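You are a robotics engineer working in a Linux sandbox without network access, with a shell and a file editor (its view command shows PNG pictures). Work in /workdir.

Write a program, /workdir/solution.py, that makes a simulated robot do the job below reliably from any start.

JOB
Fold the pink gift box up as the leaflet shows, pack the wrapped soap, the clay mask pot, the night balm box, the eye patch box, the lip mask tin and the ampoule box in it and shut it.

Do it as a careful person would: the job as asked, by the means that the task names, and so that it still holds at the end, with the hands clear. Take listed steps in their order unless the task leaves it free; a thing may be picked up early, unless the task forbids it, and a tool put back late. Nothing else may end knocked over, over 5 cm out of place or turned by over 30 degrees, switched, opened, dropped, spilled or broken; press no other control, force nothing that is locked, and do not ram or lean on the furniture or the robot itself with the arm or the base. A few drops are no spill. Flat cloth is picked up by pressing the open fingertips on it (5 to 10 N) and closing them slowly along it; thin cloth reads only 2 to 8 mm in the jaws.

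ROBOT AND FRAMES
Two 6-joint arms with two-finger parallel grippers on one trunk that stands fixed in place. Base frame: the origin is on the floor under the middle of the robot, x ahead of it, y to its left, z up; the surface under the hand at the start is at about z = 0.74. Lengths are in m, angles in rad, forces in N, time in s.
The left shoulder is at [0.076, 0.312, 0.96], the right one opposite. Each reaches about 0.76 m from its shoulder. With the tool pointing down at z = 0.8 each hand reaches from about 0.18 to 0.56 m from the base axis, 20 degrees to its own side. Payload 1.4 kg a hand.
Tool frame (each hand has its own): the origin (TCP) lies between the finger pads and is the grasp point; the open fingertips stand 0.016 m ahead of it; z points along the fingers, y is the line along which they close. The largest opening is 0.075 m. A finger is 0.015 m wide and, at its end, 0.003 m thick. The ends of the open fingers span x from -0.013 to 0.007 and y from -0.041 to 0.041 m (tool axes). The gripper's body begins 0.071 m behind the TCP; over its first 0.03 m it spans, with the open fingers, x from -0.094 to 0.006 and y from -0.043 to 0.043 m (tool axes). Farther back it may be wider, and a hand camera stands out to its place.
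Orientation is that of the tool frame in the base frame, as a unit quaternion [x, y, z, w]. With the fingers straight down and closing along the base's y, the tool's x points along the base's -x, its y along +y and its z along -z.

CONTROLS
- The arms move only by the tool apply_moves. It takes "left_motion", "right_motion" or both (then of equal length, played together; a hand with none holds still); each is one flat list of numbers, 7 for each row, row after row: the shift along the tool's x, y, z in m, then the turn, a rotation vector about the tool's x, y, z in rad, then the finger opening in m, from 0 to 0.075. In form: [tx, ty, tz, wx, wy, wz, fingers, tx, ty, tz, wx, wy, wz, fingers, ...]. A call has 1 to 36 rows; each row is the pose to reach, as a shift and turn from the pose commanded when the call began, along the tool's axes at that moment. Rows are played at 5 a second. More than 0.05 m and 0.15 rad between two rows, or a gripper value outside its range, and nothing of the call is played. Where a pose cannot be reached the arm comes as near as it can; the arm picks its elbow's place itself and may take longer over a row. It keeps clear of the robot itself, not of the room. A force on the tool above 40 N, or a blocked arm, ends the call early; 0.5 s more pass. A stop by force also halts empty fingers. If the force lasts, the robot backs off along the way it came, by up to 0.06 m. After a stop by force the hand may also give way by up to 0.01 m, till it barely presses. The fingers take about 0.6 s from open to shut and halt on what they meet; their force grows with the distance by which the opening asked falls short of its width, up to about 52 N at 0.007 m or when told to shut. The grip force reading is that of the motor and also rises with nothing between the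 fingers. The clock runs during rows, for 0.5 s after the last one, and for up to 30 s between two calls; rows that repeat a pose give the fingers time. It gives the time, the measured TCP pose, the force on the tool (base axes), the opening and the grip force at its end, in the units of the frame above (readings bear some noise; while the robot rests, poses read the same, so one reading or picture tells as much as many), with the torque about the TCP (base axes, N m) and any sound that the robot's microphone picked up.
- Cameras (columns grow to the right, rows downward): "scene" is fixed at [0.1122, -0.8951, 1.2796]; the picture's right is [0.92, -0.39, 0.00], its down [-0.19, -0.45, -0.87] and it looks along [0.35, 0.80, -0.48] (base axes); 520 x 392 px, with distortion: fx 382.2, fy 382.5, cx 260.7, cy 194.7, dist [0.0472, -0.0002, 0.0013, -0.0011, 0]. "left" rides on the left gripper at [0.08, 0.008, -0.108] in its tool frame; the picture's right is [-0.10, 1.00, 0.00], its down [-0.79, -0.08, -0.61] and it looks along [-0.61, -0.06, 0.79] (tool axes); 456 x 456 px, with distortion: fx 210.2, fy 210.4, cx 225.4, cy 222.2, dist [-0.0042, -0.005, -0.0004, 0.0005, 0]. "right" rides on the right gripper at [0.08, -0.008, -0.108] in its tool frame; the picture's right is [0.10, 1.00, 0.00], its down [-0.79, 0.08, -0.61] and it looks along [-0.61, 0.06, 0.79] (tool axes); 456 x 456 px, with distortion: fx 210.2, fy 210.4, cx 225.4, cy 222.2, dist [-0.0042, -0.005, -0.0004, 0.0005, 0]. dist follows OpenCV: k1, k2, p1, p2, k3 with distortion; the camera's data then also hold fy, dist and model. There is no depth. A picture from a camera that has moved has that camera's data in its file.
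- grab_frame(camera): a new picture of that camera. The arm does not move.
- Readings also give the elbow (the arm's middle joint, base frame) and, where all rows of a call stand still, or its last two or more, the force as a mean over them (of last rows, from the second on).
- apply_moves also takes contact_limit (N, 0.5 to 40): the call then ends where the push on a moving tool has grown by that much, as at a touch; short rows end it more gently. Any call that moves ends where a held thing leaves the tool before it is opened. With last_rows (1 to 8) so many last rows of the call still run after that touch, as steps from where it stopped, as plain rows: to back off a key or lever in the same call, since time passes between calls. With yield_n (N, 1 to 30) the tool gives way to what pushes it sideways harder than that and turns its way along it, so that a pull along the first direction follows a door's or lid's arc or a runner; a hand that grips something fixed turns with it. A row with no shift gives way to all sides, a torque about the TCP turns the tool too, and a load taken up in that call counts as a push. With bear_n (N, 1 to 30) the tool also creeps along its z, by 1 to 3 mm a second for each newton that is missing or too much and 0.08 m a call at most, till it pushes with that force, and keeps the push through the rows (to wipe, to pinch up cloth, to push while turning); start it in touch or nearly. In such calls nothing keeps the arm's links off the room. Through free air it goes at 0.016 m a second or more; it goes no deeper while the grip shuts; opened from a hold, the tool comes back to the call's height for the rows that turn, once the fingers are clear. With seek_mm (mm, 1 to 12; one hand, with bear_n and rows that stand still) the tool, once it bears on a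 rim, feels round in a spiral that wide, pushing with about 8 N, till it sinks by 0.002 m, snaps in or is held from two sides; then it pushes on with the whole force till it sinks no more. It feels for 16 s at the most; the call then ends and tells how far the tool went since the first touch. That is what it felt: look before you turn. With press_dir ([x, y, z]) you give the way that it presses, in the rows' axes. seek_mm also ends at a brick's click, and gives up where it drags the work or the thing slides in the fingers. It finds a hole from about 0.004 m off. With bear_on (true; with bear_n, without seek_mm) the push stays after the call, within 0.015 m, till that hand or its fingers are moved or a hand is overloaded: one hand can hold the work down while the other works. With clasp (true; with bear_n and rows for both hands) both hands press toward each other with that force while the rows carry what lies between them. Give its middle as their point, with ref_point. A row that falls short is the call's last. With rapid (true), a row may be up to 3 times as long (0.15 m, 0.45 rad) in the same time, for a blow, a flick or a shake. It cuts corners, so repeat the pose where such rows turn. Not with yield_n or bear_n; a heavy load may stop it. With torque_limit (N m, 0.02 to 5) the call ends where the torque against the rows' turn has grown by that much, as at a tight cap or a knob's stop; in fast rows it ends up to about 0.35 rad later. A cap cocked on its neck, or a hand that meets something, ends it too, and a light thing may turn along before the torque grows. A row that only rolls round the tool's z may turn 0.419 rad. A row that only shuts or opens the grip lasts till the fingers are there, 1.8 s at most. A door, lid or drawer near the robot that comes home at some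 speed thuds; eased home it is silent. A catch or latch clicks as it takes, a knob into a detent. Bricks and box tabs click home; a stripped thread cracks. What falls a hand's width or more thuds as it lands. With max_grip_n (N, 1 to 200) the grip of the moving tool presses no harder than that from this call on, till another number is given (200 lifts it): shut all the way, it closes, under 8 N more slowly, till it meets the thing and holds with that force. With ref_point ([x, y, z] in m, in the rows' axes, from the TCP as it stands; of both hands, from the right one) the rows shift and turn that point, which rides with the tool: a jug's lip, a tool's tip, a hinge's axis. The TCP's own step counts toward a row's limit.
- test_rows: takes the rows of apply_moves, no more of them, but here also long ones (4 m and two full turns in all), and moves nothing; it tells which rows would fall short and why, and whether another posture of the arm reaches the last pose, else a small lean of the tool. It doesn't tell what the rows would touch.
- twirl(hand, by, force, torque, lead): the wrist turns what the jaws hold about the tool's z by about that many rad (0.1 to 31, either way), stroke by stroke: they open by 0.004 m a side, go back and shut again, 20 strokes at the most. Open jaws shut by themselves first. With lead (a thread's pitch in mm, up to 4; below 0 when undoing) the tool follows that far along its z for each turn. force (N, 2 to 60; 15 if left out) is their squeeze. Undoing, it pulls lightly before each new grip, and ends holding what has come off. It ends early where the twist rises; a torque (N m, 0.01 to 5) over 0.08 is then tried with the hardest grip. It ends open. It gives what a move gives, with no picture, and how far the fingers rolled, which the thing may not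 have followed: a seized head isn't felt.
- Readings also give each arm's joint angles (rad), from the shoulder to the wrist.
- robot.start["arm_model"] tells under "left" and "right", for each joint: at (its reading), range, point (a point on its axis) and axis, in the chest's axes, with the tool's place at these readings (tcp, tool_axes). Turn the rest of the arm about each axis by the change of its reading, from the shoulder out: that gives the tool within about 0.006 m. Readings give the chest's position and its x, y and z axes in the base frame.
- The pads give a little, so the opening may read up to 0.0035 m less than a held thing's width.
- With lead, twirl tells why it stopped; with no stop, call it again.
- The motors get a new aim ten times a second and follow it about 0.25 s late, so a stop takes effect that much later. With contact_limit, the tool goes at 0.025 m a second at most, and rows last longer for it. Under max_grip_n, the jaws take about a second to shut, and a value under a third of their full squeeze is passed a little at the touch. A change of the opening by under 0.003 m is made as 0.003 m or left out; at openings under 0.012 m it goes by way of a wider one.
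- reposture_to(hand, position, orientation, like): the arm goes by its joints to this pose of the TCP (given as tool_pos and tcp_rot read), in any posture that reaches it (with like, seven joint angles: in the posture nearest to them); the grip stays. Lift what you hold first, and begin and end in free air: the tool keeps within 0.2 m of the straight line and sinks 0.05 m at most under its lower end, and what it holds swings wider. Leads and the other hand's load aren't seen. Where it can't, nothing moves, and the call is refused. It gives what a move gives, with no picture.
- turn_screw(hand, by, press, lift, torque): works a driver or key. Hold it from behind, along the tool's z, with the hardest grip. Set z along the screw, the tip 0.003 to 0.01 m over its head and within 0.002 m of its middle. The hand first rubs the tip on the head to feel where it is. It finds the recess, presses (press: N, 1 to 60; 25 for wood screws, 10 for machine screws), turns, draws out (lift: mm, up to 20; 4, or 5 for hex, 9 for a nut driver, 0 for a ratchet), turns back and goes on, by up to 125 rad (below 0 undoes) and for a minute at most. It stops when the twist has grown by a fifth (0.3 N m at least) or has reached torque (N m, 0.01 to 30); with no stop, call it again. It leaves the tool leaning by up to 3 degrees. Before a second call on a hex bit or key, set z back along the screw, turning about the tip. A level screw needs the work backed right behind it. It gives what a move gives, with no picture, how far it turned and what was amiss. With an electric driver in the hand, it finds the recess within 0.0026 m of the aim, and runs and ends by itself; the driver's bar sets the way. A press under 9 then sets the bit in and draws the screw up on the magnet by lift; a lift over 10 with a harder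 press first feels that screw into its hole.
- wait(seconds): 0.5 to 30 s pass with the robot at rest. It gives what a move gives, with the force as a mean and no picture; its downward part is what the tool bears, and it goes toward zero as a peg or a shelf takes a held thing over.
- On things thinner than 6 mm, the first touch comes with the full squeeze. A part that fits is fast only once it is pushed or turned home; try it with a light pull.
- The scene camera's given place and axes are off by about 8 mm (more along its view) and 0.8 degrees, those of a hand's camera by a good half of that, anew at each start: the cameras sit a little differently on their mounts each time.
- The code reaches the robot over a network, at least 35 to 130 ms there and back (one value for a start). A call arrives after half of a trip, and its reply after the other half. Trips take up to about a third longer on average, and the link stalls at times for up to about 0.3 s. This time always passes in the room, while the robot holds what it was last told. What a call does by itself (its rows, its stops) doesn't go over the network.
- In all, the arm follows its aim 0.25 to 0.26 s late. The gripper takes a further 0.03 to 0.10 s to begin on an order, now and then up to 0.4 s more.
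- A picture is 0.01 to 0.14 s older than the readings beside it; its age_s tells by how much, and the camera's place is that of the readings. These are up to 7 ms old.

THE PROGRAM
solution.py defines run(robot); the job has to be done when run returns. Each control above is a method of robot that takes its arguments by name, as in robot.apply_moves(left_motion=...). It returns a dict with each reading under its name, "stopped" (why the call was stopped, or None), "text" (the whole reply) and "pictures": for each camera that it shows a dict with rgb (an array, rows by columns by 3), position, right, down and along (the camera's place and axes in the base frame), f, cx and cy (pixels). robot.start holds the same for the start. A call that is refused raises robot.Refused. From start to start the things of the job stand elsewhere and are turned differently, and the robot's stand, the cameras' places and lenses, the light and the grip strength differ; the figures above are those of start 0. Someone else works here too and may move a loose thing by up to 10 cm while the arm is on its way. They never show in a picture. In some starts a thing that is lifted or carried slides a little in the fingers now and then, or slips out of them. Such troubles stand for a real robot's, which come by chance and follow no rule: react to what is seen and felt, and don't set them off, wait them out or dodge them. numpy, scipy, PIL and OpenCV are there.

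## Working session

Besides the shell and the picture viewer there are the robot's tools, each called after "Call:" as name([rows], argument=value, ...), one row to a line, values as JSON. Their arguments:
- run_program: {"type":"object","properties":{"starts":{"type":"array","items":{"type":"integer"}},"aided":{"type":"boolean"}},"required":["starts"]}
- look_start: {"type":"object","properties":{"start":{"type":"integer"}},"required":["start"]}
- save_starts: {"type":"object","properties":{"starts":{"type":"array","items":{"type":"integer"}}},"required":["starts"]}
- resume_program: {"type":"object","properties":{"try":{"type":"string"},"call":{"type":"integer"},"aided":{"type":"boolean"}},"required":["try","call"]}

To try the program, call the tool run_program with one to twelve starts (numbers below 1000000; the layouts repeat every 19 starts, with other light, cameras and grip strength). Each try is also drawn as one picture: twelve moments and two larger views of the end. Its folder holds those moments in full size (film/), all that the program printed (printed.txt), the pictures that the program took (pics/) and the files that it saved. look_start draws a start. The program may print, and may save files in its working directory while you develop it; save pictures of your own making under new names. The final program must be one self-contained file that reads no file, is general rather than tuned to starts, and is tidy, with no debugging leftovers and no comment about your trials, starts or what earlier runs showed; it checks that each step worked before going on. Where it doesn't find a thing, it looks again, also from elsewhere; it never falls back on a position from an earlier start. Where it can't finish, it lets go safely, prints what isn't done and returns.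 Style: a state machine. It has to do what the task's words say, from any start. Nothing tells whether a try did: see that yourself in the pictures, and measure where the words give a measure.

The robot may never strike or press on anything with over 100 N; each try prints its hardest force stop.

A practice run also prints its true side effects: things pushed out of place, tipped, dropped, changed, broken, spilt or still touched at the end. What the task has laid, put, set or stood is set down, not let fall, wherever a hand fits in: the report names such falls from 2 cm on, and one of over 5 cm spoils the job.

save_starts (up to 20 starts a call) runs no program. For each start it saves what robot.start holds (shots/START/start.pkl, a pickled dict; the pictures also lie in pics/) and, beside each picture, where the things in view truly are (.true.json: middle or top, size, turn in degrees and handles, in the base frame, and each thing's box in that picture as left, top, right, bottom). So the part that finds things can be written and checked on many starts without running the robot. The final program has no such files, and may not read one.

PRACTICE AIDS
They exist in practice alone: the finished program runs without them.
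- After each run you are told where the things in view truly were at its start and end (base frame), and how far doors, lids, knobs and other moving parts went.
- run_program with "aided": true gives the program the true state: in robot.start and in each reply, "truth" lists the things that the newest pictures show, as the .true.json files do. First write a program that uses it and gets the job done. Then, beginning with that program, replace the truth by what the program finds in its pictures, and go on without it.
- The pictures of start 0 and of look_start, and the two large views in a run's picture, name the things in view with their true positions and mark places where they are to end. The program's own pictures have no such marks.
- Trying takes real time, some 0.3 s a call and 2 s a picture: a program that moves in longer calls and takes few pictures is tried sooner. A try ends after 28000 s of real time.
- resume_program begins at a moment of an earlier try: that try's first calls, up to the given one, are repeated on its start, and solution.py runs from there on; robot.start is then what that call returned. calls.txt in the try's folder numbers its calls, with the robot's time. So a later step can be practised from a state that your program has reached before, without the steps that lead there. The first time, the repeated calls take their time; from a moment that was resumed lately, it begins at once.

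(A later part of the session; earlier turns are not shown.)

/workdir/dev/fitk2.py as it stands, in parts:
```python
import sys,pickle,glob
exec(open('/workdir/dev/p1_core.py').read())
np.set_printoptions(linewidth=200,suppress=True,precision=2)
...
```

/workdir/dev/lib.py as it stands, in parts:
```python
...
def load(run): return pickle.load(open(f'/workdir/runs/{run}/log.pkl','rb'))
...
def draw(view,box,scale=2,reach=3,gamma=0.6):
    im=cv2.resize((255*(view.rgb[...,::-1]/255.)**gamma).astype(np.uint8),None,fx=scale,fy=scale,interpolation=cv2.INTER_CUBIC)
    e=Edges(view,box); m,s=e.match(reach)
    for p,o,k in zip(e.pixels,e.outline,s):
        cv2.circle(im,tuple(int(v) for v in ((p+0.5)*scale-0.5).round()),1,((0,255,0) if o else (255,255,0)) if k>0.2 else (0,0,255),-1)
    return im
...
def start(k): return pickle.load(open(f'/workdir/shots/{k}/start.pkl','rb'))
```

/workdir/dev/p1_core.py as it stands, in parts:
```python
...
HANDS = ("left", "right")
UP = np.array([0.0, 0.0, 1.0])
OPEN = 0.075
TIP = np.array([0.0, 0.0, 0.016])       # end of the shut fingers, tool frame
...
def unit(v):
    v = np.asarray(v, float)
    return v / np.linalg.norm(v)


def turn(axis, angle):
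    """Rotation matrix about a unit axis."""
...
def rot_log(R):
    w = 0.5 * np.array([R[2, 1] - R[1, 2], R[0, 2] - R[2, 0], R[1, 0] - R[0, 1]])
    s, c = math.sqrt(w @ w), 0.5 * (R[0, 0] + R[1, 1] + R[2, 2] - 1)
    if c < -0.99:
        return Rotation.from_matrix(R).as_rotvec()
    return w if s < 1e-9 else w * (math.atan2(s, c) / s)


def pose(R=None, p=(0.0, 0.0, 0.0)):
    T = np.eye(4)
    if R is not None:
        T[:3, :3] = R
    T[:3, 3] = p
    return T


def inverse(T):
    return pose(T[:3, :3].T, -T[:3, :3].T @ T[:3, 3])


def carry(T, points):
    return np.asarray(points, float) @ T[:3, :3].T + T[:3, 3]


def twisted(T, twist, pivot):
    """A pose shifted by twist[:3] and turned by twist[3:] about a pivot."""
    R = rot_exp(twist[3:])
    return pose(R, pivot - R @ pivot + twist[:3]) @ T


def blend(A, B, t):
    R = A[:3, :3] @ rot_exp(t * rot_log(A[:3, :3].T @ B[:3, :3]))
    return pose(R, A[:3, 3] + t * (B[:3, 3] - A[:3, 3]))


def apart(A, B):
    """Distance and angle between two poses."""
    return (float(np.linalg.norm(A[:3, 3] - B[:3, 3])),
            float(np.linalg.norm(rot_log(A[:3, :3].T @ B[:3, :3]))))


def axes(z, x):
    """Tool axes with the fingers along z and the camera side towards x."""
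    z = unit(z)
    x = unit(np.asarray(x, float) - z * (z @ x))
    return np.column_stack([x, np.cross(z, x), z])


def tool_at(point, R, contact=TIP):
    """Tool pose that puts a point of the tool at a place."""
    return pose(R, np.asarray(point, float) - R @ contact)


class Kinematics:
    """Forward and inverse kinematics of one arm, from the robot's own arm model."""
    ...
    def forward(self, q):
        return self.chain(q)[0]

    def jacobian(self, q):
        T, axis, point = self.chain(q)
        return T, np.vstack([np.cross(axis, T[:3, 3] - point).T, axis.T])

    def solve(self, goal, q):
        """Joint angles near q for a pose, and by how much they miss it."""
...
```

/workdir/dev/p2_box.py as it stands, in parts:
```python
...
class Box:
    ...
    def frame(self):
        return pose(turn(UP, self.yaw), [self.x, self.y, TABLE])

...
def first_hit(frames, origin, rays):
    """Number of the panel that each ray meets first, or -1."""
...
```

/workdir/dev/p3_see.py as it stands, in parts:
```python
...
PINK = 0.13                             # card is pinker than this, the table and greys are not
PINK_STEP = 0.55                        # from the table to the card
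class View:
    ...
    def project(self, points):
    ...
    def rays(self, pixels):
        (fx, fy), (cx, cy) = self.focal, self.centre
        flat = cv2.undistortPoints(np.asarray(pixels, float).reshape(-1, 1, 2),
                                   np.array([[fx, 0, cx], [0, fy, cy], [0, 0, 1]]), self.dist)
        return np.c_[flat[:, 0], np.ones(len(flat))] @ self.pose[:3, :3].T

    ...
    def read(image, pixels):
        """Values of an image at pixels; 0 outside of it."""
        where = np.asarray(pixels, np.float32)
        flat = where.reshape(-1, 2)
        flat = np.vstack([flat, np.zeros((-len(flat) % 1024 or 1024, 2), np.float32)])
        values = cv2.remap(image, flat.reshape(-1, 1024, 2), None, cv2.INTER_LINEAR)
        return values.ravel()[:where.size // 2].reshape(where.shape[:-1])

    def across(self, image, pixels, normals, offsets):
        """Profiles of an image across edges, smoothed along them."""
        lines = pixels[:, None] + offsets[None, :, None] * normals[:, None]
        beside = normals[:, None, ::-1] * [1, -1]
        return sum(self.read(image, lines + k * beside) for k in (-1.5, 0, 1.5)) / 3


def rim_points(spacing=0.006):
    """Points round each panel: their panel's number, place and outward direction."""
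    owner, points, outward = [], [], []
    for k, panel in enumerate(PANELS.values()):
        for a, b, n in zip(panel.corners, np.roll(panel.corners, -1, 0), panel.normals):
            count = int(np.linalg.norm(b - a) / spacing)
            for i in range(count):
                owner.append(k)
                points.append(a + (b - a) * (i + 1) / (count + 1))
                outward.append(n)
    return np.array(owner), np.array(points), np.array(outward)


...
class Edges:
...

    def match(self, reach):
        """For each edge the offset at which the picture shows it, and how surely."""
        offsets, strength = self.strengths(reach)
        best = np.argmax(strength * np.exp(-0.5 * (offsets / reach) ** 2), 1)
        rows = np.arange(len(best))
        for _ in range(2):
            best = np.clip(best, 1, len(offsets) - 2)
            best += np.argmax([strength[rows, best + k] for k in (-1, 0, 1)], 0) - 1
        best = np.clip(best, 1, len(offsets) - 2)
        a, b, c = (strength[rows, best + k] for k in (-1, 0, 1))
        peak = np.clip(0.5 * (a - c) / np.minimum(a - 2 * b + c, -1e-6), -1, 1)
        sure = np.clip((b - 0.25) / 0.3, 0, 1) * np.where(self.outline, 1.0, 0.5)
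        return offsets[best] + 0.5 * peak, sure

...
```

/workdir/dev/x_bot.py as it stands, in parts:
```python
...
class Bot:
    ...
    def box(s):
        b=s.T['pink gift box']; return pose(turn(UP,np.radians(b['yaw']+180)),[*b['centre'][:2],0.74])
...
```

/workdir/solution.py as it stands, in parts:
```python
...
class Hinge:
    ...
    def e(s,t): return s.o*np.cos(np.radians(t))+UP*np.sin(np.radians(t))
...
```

View /workdir/v/a.png

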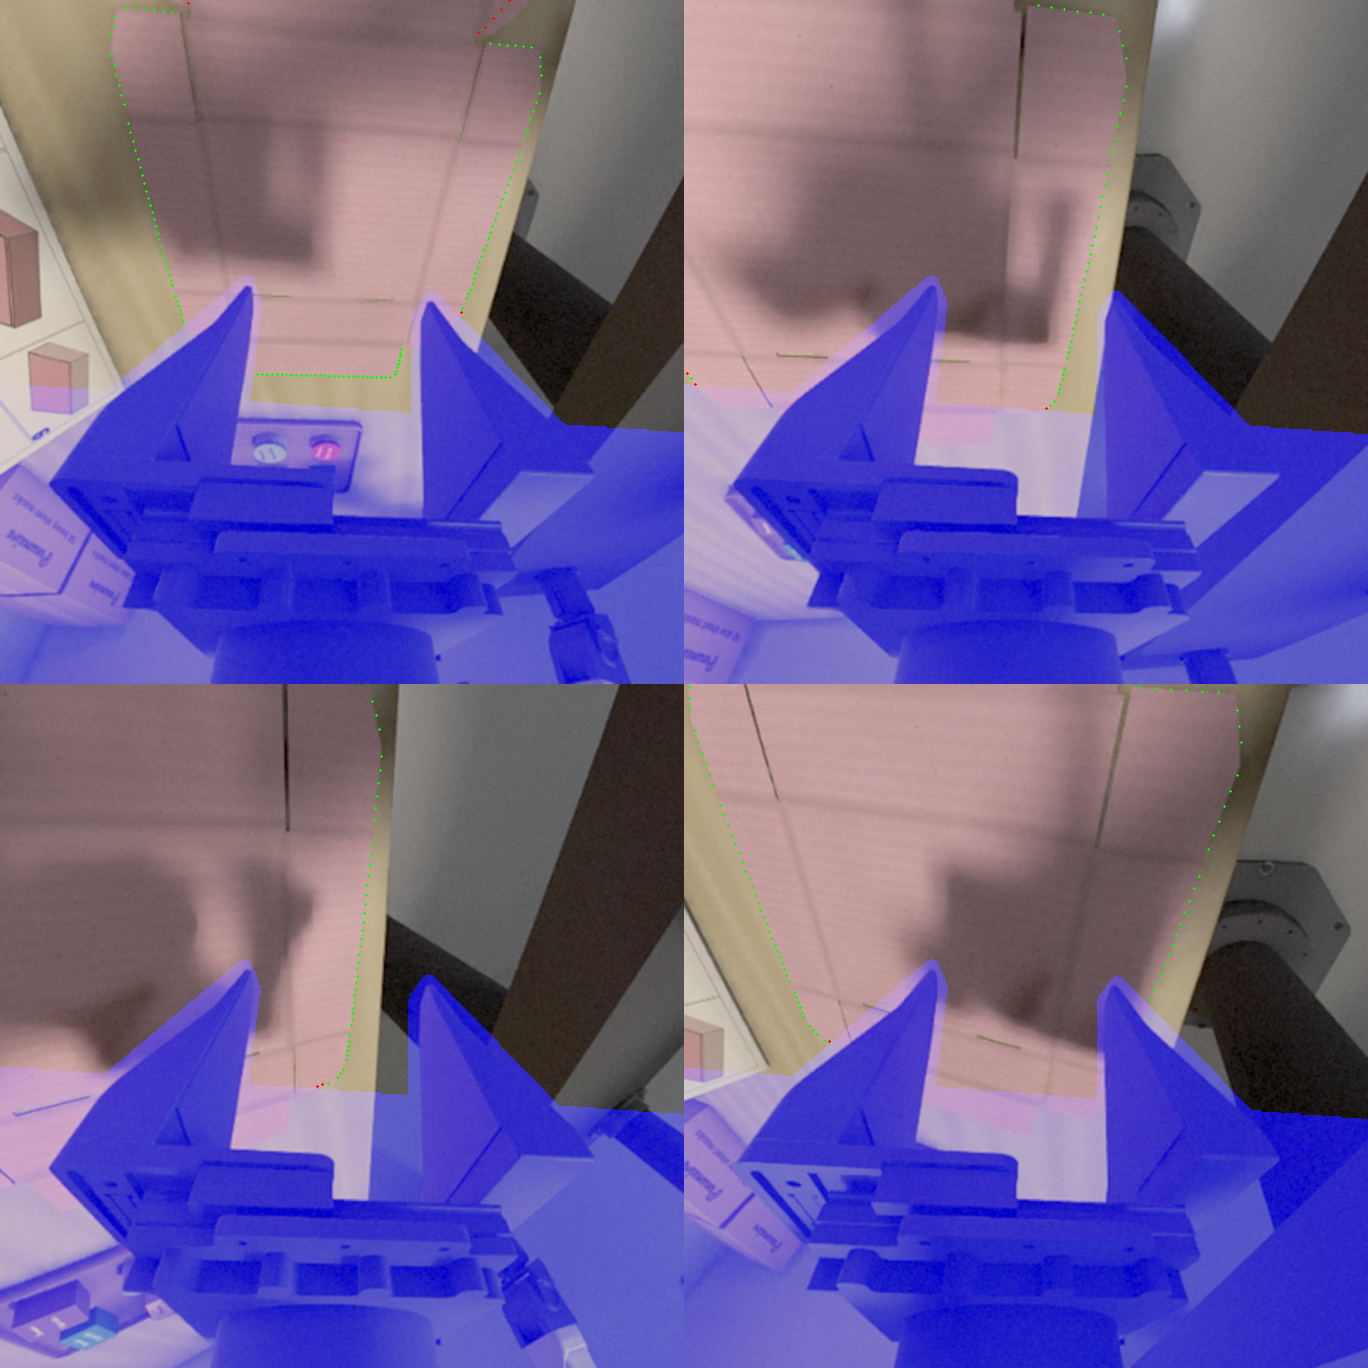

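```bash
cd /workdir; python3 - <<'EOF'
s=open('dev/p3_see.py').read()
a=s.index('def rim_points'); b=s.index('    def match(self')
new='''def spaced(a, b, spacing=0.006):
    count = int(np.linalg.norm(b - a) / spacing)
    return [a + (b - a) * (i + 1) / (count + 1) for i in range(count)]


def blank_marks():
    """Points round each panel, and points on the creases and slits, which show as lines while
    the card is flat there. For each: its panel, the panel across the line or -1, its place in
    the flat blank and its outward direction."""
    names, marks = list(PANELS), []
    for k, (name, panel) in enumerate(PANELS.items()):
        for a, b, n in zip(panel.corners, np.roll(panel.corners, -1, 0), panel.normals):
            marks += [(k, -1, p, n) for p in spaced(a, b)]
            if name not in ("floor", "top", "inner") and n @ panel.out < -0.99:
                marks += [(k, names.index(panel.parent), p, n) for p in spaced(a, b)]
            elif "ear" in name and n[0] * a[0] < -0.09:
                marks += [(k, names.index(name.split()[1]), p + 0.00075 * n, n)
                          for p in spaced(a, b, 0.004)]
    return [np.array(column) for column in zip(*marks)]


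MARKS = blank_marks()


class Edges:
    """The box's edges and lines as a camera should see them."""

    def __init__(self, view, box):
        frames = box.frames()
        owner, other, flat, outward = MARKS
        placed = np.array(list(frames.values()))
        T, line = placed[owner], other >= 0
        points = np.einsum("nij,nj->ni", T[:, :3, :3], flat) + T[:, :3, 3]
        outward, faces = np.einsum("nij,nj->ni", T[:, :3, :3], outward), T[:, :3, 2]
        pixels = view.project(points)
        along = view.project(points + 0.001 * np.cross(faces, outward)) - pixels
        normals = along[:, ::-1] * [1, -1] / (np.linalg.norm(along, axis=1)[:, None] + 1e-9)
        slope = view.slope(points, normals)
        sign = np.where((slope * outward).sum(1) < 0, -1, 1)[:, None]
        normals, slope = normals * sign, slope * sign
        side = np.where(line[:, None], view.pose[:3, 3] - points, slope)
        points = points + 0.5 * CARD * faces * np.sign((side * faces).sum(1))[:, None]
        seen = ((view.read(view.free, pixels) > 0.99) & (np.linalg.norm(along, axis=1) > 0.08)
                & ((points - view.pose[:3, 3]) @ view.pose[:3, 2] > 0.03)
                & (~line | (np.abs(T - placed[other]).max((1, 2)) < 0.08)))
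        owner, other, line = owner[seen], other[seen], line[seen]
        points, pixels, normals = points[seen], pixels[seen], normals[seen]
        inner, outer, beyond = (
            first_hit(frames, view.pose[:3, 3], view.rays(pixels + k * normals))
            if len(pixels) else owner for k in (-1.5, 1.5, 5.0))
        level = (outer >= 0) & (np.abs((placed[outer, :3, 2] * placed[owner, :3, 2]).sum(1)) > 0.95)
        keep = np.where(line, beyond == other,
                        (inner == owner) & ~level & ((outer < 0) == (beyond < 0)))
        self.owner, self.points, self.normals = owner[keep], points[keep], normals[keep]
        self.line, self.outline = line[keep], (~line & (outer < 0))[keep]
        self.view, self.frames, self.pixels = view, frames, view.project(self.points)

    def strengths(self, reach):
        """How much the picture looks like each edge, at offsets up to reach pixels."""
        view = self.view
        offsets = np.arange(-reach - 4, reach + 4.1, 0.5)
        pink, light, free = (view.across(image, self.pixels, self.normals, offsets)
                             for image in (view.pink, view.light, view.free))
        count = len(offsets) - 16

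        def near(values, first, last):
            return sum(values[:, 8 + k:8 + k + count] for k in range(first, last + 1)) / (
                last - first + 1)
        inside, outside = near(pink, -6, -2), near(pink, 2, 6)
        outline = (near(pink, -4, -1) - near(pink, 1, 4)) / PINK_STEP
        outline *= (inside > PINK) & (outside < PINK)
        outline *= near(light, 2, 6) > near(light, -6, -2) - 0.45
        step = [near(v, -3, -1) - near(v, 1, 3) - (near(v, -6, -4) - near(v, -3, -1)
                + near(v, 1, 3) - near(v, 4, 6)) * 2 / 3 for v in (light, pink)]
        fold = np.minimum(np.hypot(step[0] / 0.2, step[1] / 0.4), 1.2)
        line = np.tanh((near(light, -8, -5) + near(light, 5, 8) - 2 * near(light, -2, 2)) / 0.12)
        on_card = np.minimum(inside, outside) > PINK
        strength = np.where(self.outline[:, None], outline,
                            np.where(self.line[:, None], line, fold) * on_card)
        return offsets[8:-8], strength * (near(free, -8, 8) > 0.99)

'''
s=s[:a]+new+s[b:]
open('dev/p3_see.py','w').write(s)
EOF
sed -i 's/((0,255,0) if o else (255,255,0))/((0,255,0) if o else (255,0,0) if l else (255,255,0))/; s/for p,o,k in zip(e.pixels,e.outline,s)/for p,o,l,k in zip(e.pixels,e.outline,e.line,s)/' dev/lib.py
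python3 dev/t1.py | grep -v '^ \[\|^\[\['
```

```text
023_start0
0 -        d [-0.5 -2.8  1.2] rot [-0.7  0.2 -0.1] ag 172 q-err [-0.1  0.1 -0.4  0.9  0.3 -0.1] q [0.8 0.3 1.4 1.5 1.6 0.8] tipz 250.1
3 high     d [-1.3 -0.6  0.2] rot [-0.3  0.3 -0.3] ag 124 q-err [ 0.1  0.1 -0.1  0.4  0.2  0.4] q [ 0.3  0.4  1.5  1.2  1.6 -1.3] tipz 162.1
5 near     d [-1.4 -4.  -2.2] rot [ 0.4  0.1 -0.7] ag 62 q-err [-0.9 -0.2  0.8 -0.7 -0.4 -0.2] q [ 0.4  0.2  2.2  0.7  1.6 -1.2] tipz 66.8
7 near+25  d [ 7.  -0.2 -0.8] rot [-0.7  1.5  0.1] ag 43 q-err [-0.3  2.8 -3.8  2.7  0.3 -0.3] q [ 0.3  0.6  1.7  1.2  1.5 -1.3] tipz 68.5
9 near-20  d [-0.7 -1.9 -1.7] rot [-0.5  0.8 -0.7] ag 88 q-err [-0.2  0.8 -0.6  0.8  0.3  0.5] q [ 0.5  0.1  2.5  0.3  1.7 -1.2] tipz 66.4
11 far-45   d [-3.4 -0.8 -1.4] rot [-0.3 -0.  -0.1] ag 48 q-err [ 0.2 -0.2  0.9 -0.6  0.3  0. ] q [ 0.3  0.5  2.2 -0.3  1.8 -1.4] tipz 66.6
13 far      d [-0.2  0.4  0.3] rot [-0.6  0.1 -0.2] ag 73 q-err [ 0.2  0.3 -0.6  0.5  0.6  0.5] q [ 0.3  0.9  1.1  1.1  1.6 -1.4] tipz 71.8
15 far12    d [-0.2 -0.3 -0.7] rot [-1.8  1.  -0.4] ag 28 q-err [ 0.5  2.1 -3.7  3.   1.4  0.9] q [ 0.3  1.1  0.9  1.1  1.6 -1.4] tipz 13.4
17 far0     d [ 0.2 -0.4  0.8] rot [-2.4  0.8 -0.1] ag 19 q-err [ 0.7  2.  -3.7  3.   2.1  0.9] q [ 0.3  1.1  1.   1.1  1.6 -1.4] tipz 4.1
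19 press10  d [ 1.7 -0.9  0.5] rot [-4.5  1.6 -0.3] ag 17 q-err [ 1.1  4.4 -8.   6.3  3.9  1.6] q [ 0.3  1.1  1.   1.1  1.6 -1.4] tipz 0.1
21 press22  d [ 4.3 -0.1  3.7] rot [-4.3  1.  -0.3] ag 17 q-err [ 1.2  4.  -8.1  6.1  3.8  1.7] q [ 0.3  1.1  1.   1.1  1.6 -1.4] tipz -0.6
23 far12b   d [ 0.7  0.8 -0.7] rot [-2.5  1.  -0. ] ag 28 q-err [ 0.8  2.8 -4.9  3.7  2.1  0.9] q [ 0.3  1.1  0.9  1.1  1.6 -1.4] tipz 10.9
023_start9
0 -        d [ 0.8 -5.7  0.6] rot [-1.1  1.2 -1.2] ag 187 q-err [-0.9  1.  -1.1  1.7  0.4  0.3] q [0.5 0.2 1.4 1.5 1.6 0.5] tipz 274.7
3 high     d [-1.1 -0.1 -0.9] rot [-0.4  2.  -1.1] ag 123 q-err [ 0.   1.8 -2.1  2.3  0.1  1.1] q [ 0.2  0.3  1.7  1.1  1.6 -1.3] tipz 160.8
5 near     d [-2.1 -3.5 -3.1] rot [ 0.2  1.2 -1.7] ag 53 q-err [-1.1  1.  -0.3  0.4 -0.5  0.6] q [ 0.2  0.2  2.3  0.7  1.6 -1.2] tipz 66.5
7 near+25  d [ 5.2 -0.   0.5] rot [-1.2  2.8 -0.5] ag 47 q-err [ 0.   3.6 -4.6  3.8  0.4  0.7] q [ 0.2  0.5  1.9  1.1  1.5 -1.3] tipz 70.2
9 near-20  d [-0.4 -3.1 -4.3] rot [-0.5  1.8 -1.5] ag 79 q-err [-0.6  2.2 -1.4  1.2  0.2  1. ] q [ 0.3 -0.   2.6  0.3  1.7 -1.2] tipz 63.5
11 far-45   d [-2.4 -0.5 -6.3] rot [ 0.1  1.  -1. ] ag 44 q-err [ 0.2  0.9 -0.4  0.7  0.6  1.1] q [ 0.2  0.4  2.3 -0.4  1.8 -1.3] tipz 61.8
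13 far      d [-1.7 -0.2 -0.2] rot [-0.6  1.7 -1.3] ag 72 q-err [ 0.1  1.6 -2.8  2.9  0.4  1.4] q [ 0.1  0.8  1.3  1.   1.6 -1.3] tipz 71.3
15 far12    d [-0.4 -0.5  1.2] rot [-2.2  2.6 -1.1] ag 26 q-err [ 0.6  3.1 -5.7  5.4  1.9  1.8] q [ 0.1  1.   1.2  1.   1.6 -1.4] tipz 15.6
17 far0     d [ 0.2 -0.5 -0.2] rot [-2.8  3.2 -1.2] ag 20 q-err [ 0.8  4.1 -7.3  6.6  2.5  2.1] q [ 0.1  1.   1.2  1.   1.6 -1.4] tipz 3.0
19 press10  d [ 0.8 -1.1  1.2] rot [-3.8  3.4 -1.3] ag 22 q-err [ 1.   4.4 -8.   7.3  3.4  2.5] q [ 0.1  1.   1.2  0.9  1.6 -1.4] tipz 1.5
21 press22  d [ 2.9 -1.2  5.4] rot [-3.3  2.2 -1.1] ag 20 q-err [ 0.9  3.1 -6.7  6.1  3.1  2.1] q [ 0.1  1.   1.2  0.9  1.6 -1.4] tipz 1.9
23 far12b   d [-0.2 -0.8 -1.4] rot [-2.7  3.1 -1.3] ag 23 q-err [ 0.7  4.1 -6.9  6.2  2.4  2.1] q [ 0.1  1.   1.2  1.   1.6 -1.4] tipz 6.8
023_start14
0 -        d [  7.  -13.7  -5.1] rot [-3.4  3.8  1.3] ag 172 q-err [-2.3  4.  -4.2  5.2 -0.7 -3.6] q [0.8 0.4 1.2 1.5 1.6 0.8] tipz 243.6
3 high     d [  4.5 -13.   -3.6] rot [-1.7  4.6  0.9] ag 110 q-err [-2.3  3.9 -4.9  5.8 -1.3 -3.2] q [ 0.6  0.6  1.4  1.2  1.6 -1. ] tipz 156.8
5 near     d [ 7.6 16.4 -2.3] rot [-3.3  4.5  1.3] ag 30 q-err [  0.8   7.9 -10.3   7.9  -0.8  -0.5] q [ 0.8  0.4  2.   0.8  1.6 -0.8] tipz 66.5
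7 near+25  d [ 10.5 -11.3   0.1] rot [-0.6  6.   0.2] ag 41 q-err [-3.4  5.6 -7.3  7.9 -1.7 -4.5] q [ 0.6  0.7  1.6  1.2  1.3 -1. ] tipz 70.8
9 near-20  d [ 8.8 -2.  -9. ] rot [-4.1  4.4  1.4] ag 52 q-err [-1.9  5.6 -5.8  5.3 -1.5 -3.2] q [ 0.9  0.3  2.2  0.4  1.8 -0.8] tipz 58.9
11 far-45   d [46.  -5.1 16.9] rot [-5.  34.5  2.3] ag 40 q-err [-10.4   1.6 -38.6  67.8 -21.1   0.7] q [ 0.6  0.6  2.  -0.2  2.  -1.1] tipz 81.7
13 far      d [  3.4 -13.9  -5.7] rot [-0.6  5.1  1.2] ag 64 q-err [-2.2  5.6 -9.2  8.4 -1.9 -3.4] q [ 0.5  1.   0.9  1.2  1.6 -1.1] tipz 66.1
15 far12    d [-0.1  2.4 -1.1] rot [-2.7  4.4  1.3] ag 24 q-err [  0.4   9.8 -18.8  14.1   0.4  -0.9] q [ 0.5  1.2  0.7  1.2  1.6 -1.1] tipz 13.3
17 far0     d [-0.4  2.2  0.6] rot [-2.7  4.5  1.1] ag 16 q-err [  0.4   9.5 -18.5  14.3   0.3  -0.7] q [ 0.5  1.2  0.8  1.2  1.6 -1.1] tipz 7.3
19 press10  d [-0.1  2.7  3.4] rot [-2.4  4.   1.2] ag 18 q-err [  0.4   8.2 -16.6  13.1   0.3  -0.8] q [ 0.5  1.2  0.8  1.2  1.6 -1.1] tipz 7.1
21 press22  d [2.9 2.4 6.7] rot [-2.9  4.   1.1] ag 18 q-err [  0.4   9.2 -19.3  15.    0.8  -0.7] q [ 0.5  1.2  0.8  1.2  1.6 -1.1] tipz 6.1
23 far12b   d [ 0.1 -5.  -1.2] rot [-2.3  4.3  1.1] ag 21 q-err [ -0.4   8.  -15.2  12.1   0.1  -1.5] q [ 0.5  1.2  0.7  1.2  1.6 -1.1] tipz 11.2
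```

View /workdir/v/a.png

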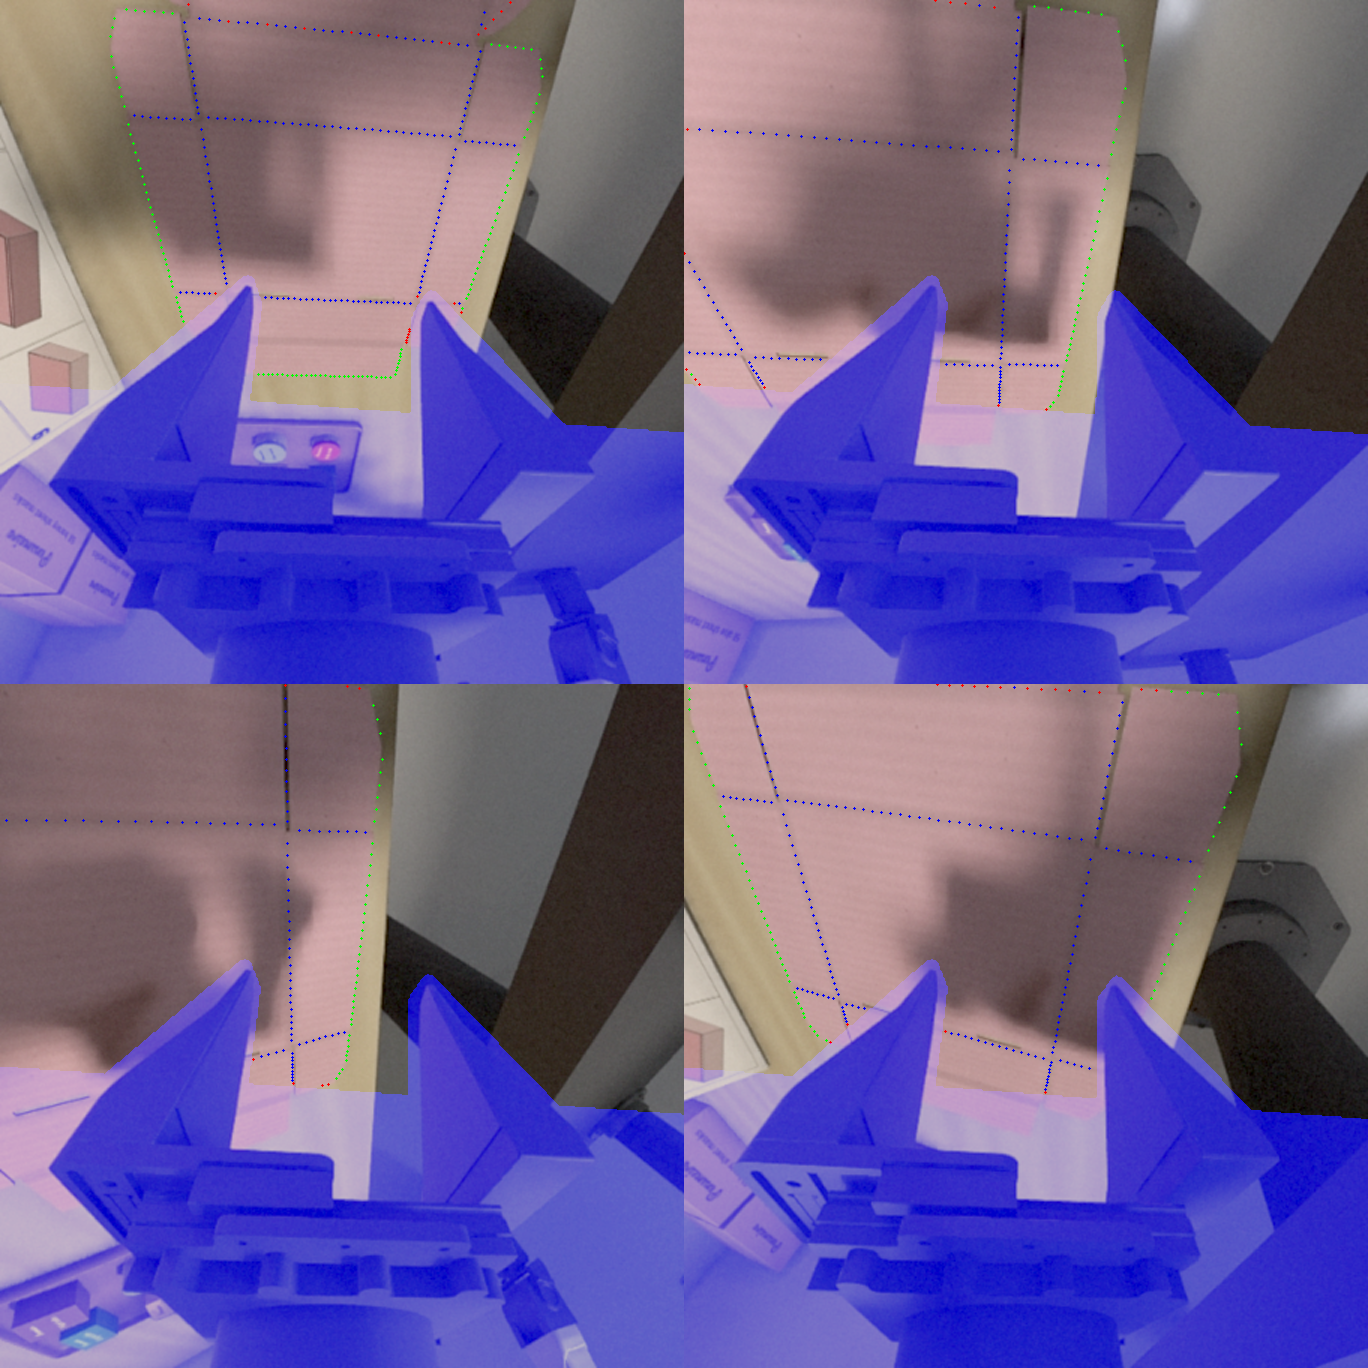

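```bash
cd /workdir; cat > dev/p5_arm.py <<'EOF'


# ---------------------------------------------------------------- the arms

STIFFNESS = np.array([180.0, 330.0, 160.0, 20.0, 10.0, 10.0])      # of the joints, N m per rad
ELBOW_RANGE = (0.6, 2.78)
SLAB = 0.18                             # the wrists keep ahead of the robot's own base plate


class Trouble(Exception):
    """A step can't be done as it was planned."""


class Arm:
    """Moves one hand along true tool poses."""

    def __init__(self, rig, hand):
        self.rig, self.hand = rig, hand
        self.kin = Kinematics(rig.robot.start, hand)
        self.aim = self.kin.home            # commanded pose, as the motors see it
        self.width = OPEN                   # commanded opening
        self.goal = self.kin.home           # true pose that was last asked for
        self.trim = np.zeros(3)             # makes up for the joints' friction and sag
        self.mount = np.eye(4)

    def get(self, name):
        return self.rig.reading[f"{self.hand}_{name}"]

    def joints(self):
        return np.array(self.get("joint angles"))[Kinematics.JOINTS]

    def read_pose(self):
        return pose(Rotation.from_quat(self.get("tcp_rot")).as_matrix(), self.get("tool_pos"))

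    def error(self, q):
        """Twist from the pose that the motors tell to the true one."""
        return self.rig.estimate.arm_error(self.hand, self.kin.jacobian(q)[1])

    def tool(self):
        T = self.read_pose()
        return twisted(T, self.error(self.joints()), T[:3, 3])

    def posture(self, T):
        """Joint angles for a pose, as near as the arm gets, and by how much they miss it."""
        out = T[:3, 3] - 0.19 * T[:3, 2] - self.kin.point[0]
        heading = math.atan2(out[1], out[0])
        side = turn(UP, -heading) @ T[:3, 1]
        return self.kin.solve(T, [heading, 0.5, 1.8, 0.8, 1.57, math.atan2(side[0], side[1])])

    def fits(self, T, q, miss):
        """Whether the arm can take a pose with room to spare."""
        low, high = self.kin.range.T
        return (miss < 0.001 and ELBOW_RANGE[0] < q[2] < ELBOW_RANGE[1]
                and np.minimum(q - low, high - q).min() > 0.08
                and (T[0, 3] - 0.175 * T[0, 2] > SLAB or T[2, 3] > TABLE + 0.15))

    def reaches(self, poses):
        """How many of these poses the arm can take, one after the other."""
        q = None
        for count, T in enumerate(poses):
            q, miss = self.posture(T) if q is None else self.kin.solve(T, q)
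            if not self.fits(T, q, miss):
                return count
        return len(poses)

    def pressing(self, T, point, force):
        """The pose to ask for so that the tool stands at T while a force acts on it at a point."""
        q = self.kin.solve(T, self.joints())[0]
        there, J = self.kin.jacobian(q)
        give = J.T @ np.r_[force, np.cross(point - T[:3, 3], force)] / STIFFNESS
        return self.kin.forward(q - give) @ inverse(there) @ T

    def move(self, *path, width=None, step=0.04, turn_step=0.13, hold=0, **options):
        """Go through poses, each given alone or with a finger opening."""
        self.width = self.width if width is None else width
        rows, q = [], self.joints()
        before, opening = self.aim, self.width
        for item in path or [self.goal]:
            self.goal, self.width = item if isinstance(item, tuple) else (item, self.width)
            q = self.kin.solve(self.goal, q)[0]
            after = twisted(self.goal, np.r_[self.trim, 0, 0, 0] - self.error(q), self.goal[:3, 3])
            count = max(1, math.ceil(max(np.array(apart(before, after)) / [step, turn_step])))
            rows += [(blend(before, after, t), opening + t * (self.width - opening))
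                     for t in np.arange(1, count + 1) / count]
            before, opening = after, self.width
        rows += rows[-1:] * hold
        for first in range(0, len(rows), 36):
            if not self.play(rows[first:first + 36], options):
                return False
        return True

    def play(self, rows, options):
        back, flat = inverse(self.aim), []
        for T, width in rows:
            D = back @ T
            flat += [*D[:3, 3], *rot_log(D[:3, :3]), min(max(width, 0.0), OPEN)]
        self.rig.call("apply_moves", **{self.hand + "_motion": [float(x) for x in flat]}, **options)
        if self.rig.reading["stopped"]:
            for arm in self.rig.arms.values():
                arm.resume()
            return False
        self.aim = rows[-1][0]
        return True

    def resume(self):
        """After a stop the command is where the hand has got to."""
        self.aim, self.goal, self.trim = self.read_pose(), self.tool(), np.zeros(3)

    def settle(self, within=0.0015):
        """In free air, take out what the tool is off its goal."""
        for _ in range(2):
            miss = self.goal[:3, 3] - self.tool()[:3, 3]
            if np.linalg.norm(miss) > 0.02:
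                goal = self.goal
                self.resume()
                self.move(goal, hold=1)
            elif np.linalg.norm(miss) > within:
                self.trim = self.trim + 0.8 * miss
                self.move(hold=1)

    def travel(self, T, width=None):
        """Go to a pose by the joints, no lower than the way's lower end."""
        start, (end, _) = self.kin.solve(self.goal, self.joints())[0], self.posture(T)
        lowest = min(self.goal[2, 3], T[2, 3])
        path = []
        for t in np.linspace(0, 1, int(np.abs(end - start).max() / 0.11) + 2)[1:]:
            between = self.kin.forward(start + t * (end - start))
            path.append(shifted(between, UP * max(0.0, lowest - between[2, 3])))
        self.trim = np.zeros(3)
        return self.move(*path, width=width, step=0.048, turn_step=0.145, hold=1)
EOF
python3 - <<'EOF'
s=open('/workdir/dev/p1_core.py').read()
s=s.replace('''def twisted(''','''def shifted(T, way):
    return pose(T[:3, :3], T[:3, 3] + way)


def twisted(''')
open('/workdir/dev/p1_core.py','w').write(s)
EOF
cat > dev/p4_know.py <<'EOF'


# ---------------------------------------------------------------- what is known

SLOTS = {name: k for k, name in enumerate(["x", "y", "yaw"] + CREASES)}
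CAMERA_SLOTS = {camera: slice(len(SLOTS) + 6 * k, len(SLOTS) + 6 * k + 6)
                for k, camera in enumerate(HANDS + ("scene",))}


class Estimate:
    """The box's place and creases, the offsets of each arm's joints and the error of the scene
    camera's pose, with their covariance."""

    def __init__(self):
        self.mean = np.zeros(len(SLOTS) + 18)

    def arm_error(self, hand, J):
        return J @ self.mean[CAMERA_SLOTS[hand]]
EOF
cat > dev/p6_rig.py <<'EOF'


class Rig:
    """The robot with its newest reading, and what it knows of the box."""

    def __init__(self, robot):
        self.robot, self.reading = robot, dict(robot.start)
        self.estimate = Estimate()
        self.arms = {hand: Arm(self, hand) for hand in HANDS}

    def call(self, name, **arguments):
        reply = getattr(self.robot, name)(**arguments)
        self.reading = self.reading | reply
        return reply

    def picture(self, camera):
        return self.call("grab_frame", camera=camera)["pictures"][camera]
EOF
cat > dev/x_dev.py <<'EOF'


# ---- development harness
import pickle, os, copy, time
np.set_printoptions(linewidth=220,suppress=True,precision=3)
INRUN='runs' in os.getcwd()
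LOG=open('log.txt','w') if INRUN else None
ST=int(os.getcwd().split('start')[-1].split('_')[0]) if INRUN else 0
NAMES={'right side':'near','left side':'far','front wall':'front','wall top':'top','inner wall':'inner','back wall':'back','lid':'lid','lid flap':'flap','right lid wing':'near wing','left lid wing':'far wing','right front ear':'near front ear','left front ear':'far front ear','right back ear':'near back ear','left back ear':'far back ear'}
class D:
    n=0; log={}; T={}; fresh=[]; tag=''
def say(*a): print(f'#{D.n}',*a,file=LOG,flush=True)
_call=Rig.call
def _note(rig,r):
    if r.get('truth'): D.fresh=[t['name'].replace('pink gift box ','') for t in r['truth']]
    for t in r.get('truth') or []: D.T[t['name'].replace('pink gift box ','')]=t
    D.log[D.n]=dict(last={k:v for k,v in rig.reading.items() if k not in('pictures','truth','arm_model')},T=dict(D.T),fresh=list(D.fresh),pics=dict(r.get('pictures') or {}),tag=D.tag,aim={h:a.aim for h,a in rig.arms.items()},mem={'tag':D.tag})
def _logged(rig,name,**kw):
    r=_call(rig,name,**kw); D.n+=1; _note(rig,r)
    if r.get('stopped'): say('STOP',r['stopped'][:110])
    for k,v in r.items():
        if v and ('sound' in k or 'hear' in k): say('SOUND',v)
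    return r
Rig.call=_logged
def truebox():
    b=D.T['pink gift box']; return Box(b['centre'][0],b['centre'][1],np.radians((b['yaw']+360)%360-180),{v:np.radians(D.T[k]['now']) for k,v in NAMES.items() if k in D.T})
def short(n): return ''.join(w[0] if i or ' ' in n else w for i,w in enumerate(n.split()))
def truth():
    if 'pink gift box' not in D.T: return ''
    b=D.T['pink gift box']
    return f"[{b['centre'][0]*1000:.0f} {b['centre'][1]*1000:.0f} {(b['centre'][2]-0.741)*1000:.0f} y{(b['yaw']+360)%360-180:.0f} t{b['tilt']}] "+' '.join(f"{short(v)}={D.T[k]['now']:.0f}" for k,v in NAMES.items() if k in D.fresh and abs(D.T[k]['now'])>0.7)
def st(arm,tag=''):
    T=arm.tool(); say(tag,arm.hand[0],'tip',((carry(T,TIP)-[0,0,TABLE])*1000).round().astype(int),'err',((carry(T,TIP)-carry(arm.goal,TIP))*1000).round().astype(int),f"w {arm.get('gripper_width')*1000:.1f} g {arm.get('grip_force'):.0f} F",np.round(arm.get('force')).astype(int),truth())
def snap(rig,extra=None):
    """remember the program's state at this call, for resuming"""
    robot=rig.robot; rig.robot=None; D.log[D.n]['state']=pickle.dumps((rig,extra)); rig.robot=robot; say('SNAP')
def run(robot):
    extra=None
    if globals().get('RESUME'):
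        L=pickle.load(open(f'/workdir/runs/{RESUME[0]}/log.pkl','rb')); D.n=RESUME[1]; e=L[D.n]; D.T=dict(e['T']); D.fresh=e['fresh']
        D.log={0:L[0],D.n:e}; rig,extra=Unpick(e['state']); rig.robot=robot
    else:
        rig=Rig(robot); _note(rig,robot.start); D.log[0]['start']={k:v for k,v in robot.start.items() if k!='pictures'}
    try: main(rig) if extra is None else main(rig,extra)
    except Trouble as e: say('TROUBLE',e)
    finally: pickle.dump(D.log,open('log.pkl','wb'))
import io
class _P(pickle.Pickler):
    def persistent_id(s,o): return o.__name__ if isinstance(o,type) and globals().get(o.__name__) is o and o.__module__==__name__ else None
class _U(pickle.Unpickler):
    def persistent_load(s,i): return globals()[i]
def Pick(o):
    f=io.BytesIO(); _P(f).dump(o); return f.getvalue()
def Unpick(b): return _U(io.BytesIO(b)).load()
def snap(rig,extra=None):
    robot=rig.robot; rig.robot=None; D.log[D.n]['state']=Pick((rig,extra)); rig.robot=robot; say('SNAP')
def lean(heading,tilt,roll=0):
    h=np.radians(heading); t=np.radians(tilt); d=np.array([np.cos(h),np.sin(h),0])
    return axes(d*np.sin(t)-UP*np.cos(t),-d*np.cos(t)-UP*np.sin(t))@turn(UP,np.radians(roll))
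EOF
cat > dev/y.sh <<'EOF'
#!/bin/bash
# usage: y.sh < experiment  (all tidy parts + harness + main(rig))
cd /workdir; cat dev/p[1-9]_*.py dev/x_dev.py - > solution.py; python3 -m py_compile solution.py
EOF
chmod +x dev/y.sh; sed -i 's/p\[1-3\]_/p[1-9]_/' dev/lib.py
dev/y.sh <<'EOF'
def main(rig):
    B=truebox().frame(); rng=np.random.default_rng(ST); rig.picture('scene')
    for h in HANDS[::-1]:
        arm=rig.arms[h]; home=arm.goal; poses=[]
        while len(poses)<(18 if h=='right' else 12):
            R=lean(rng.uniform(-180,180),rng.uniform(0,42))@turn(UP,rng.uniform(-3.14,3.14))
            aim=carry(B,[rng.uniform(-0.06,0.06),rng.uniform(-0.15,0.03) if h=='right' else rng.uniform(0,0.1),0])
            look=R@unit([-0.25,0,0.97]); cam=aim-look*rng.uniform(0.2,0.36); T=pose(R,cam-R@[0.08,0,-0.108])
            if T[2,3]>0.81 and arm.reaches([T]) and T[0,3]<B[0,3]+0.12 and T[0,3]-0.19*T[0,2]<B[0,3]+0.1: poses.append(T)
        poses.sort(key=lambda T: arm.posture(T)[0][5])
        for T in poses:
            arm.travel(T); st(arm); arm.settle(); rig.picture(h); st(arm,'   ')
        if h=='right' and ST==0:
            arm.travel(tool_at([0.4,-0.2,0.85],lean(0,0)))
            for y in (-0.4,-0.25,-0.05):
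              for roll in (0,90,-90):
                for tilt in (0,25,45):
                    rows=[]
                    for x in np.arange(0.42,0.1,-0.01):
                        Dd=inverse(arm.aim)@tool_at([x,y,0.745],lean(0,tilt,roll)); rows+=[*Dd[:3,3],*rot_log(Dd[:3,:3]),0.075]
                    r=rig.call('test_rows',right_motion=[float(a) for a in rows]); say('T',y,roll,tilt,r['text'][:260].replace('\n',' '))
        arm.travel(tool_at([0.27,-0.45 if h=='right' else 0.45,0.95],lean(0,0)))
EOF
```

```text
(no output)
```

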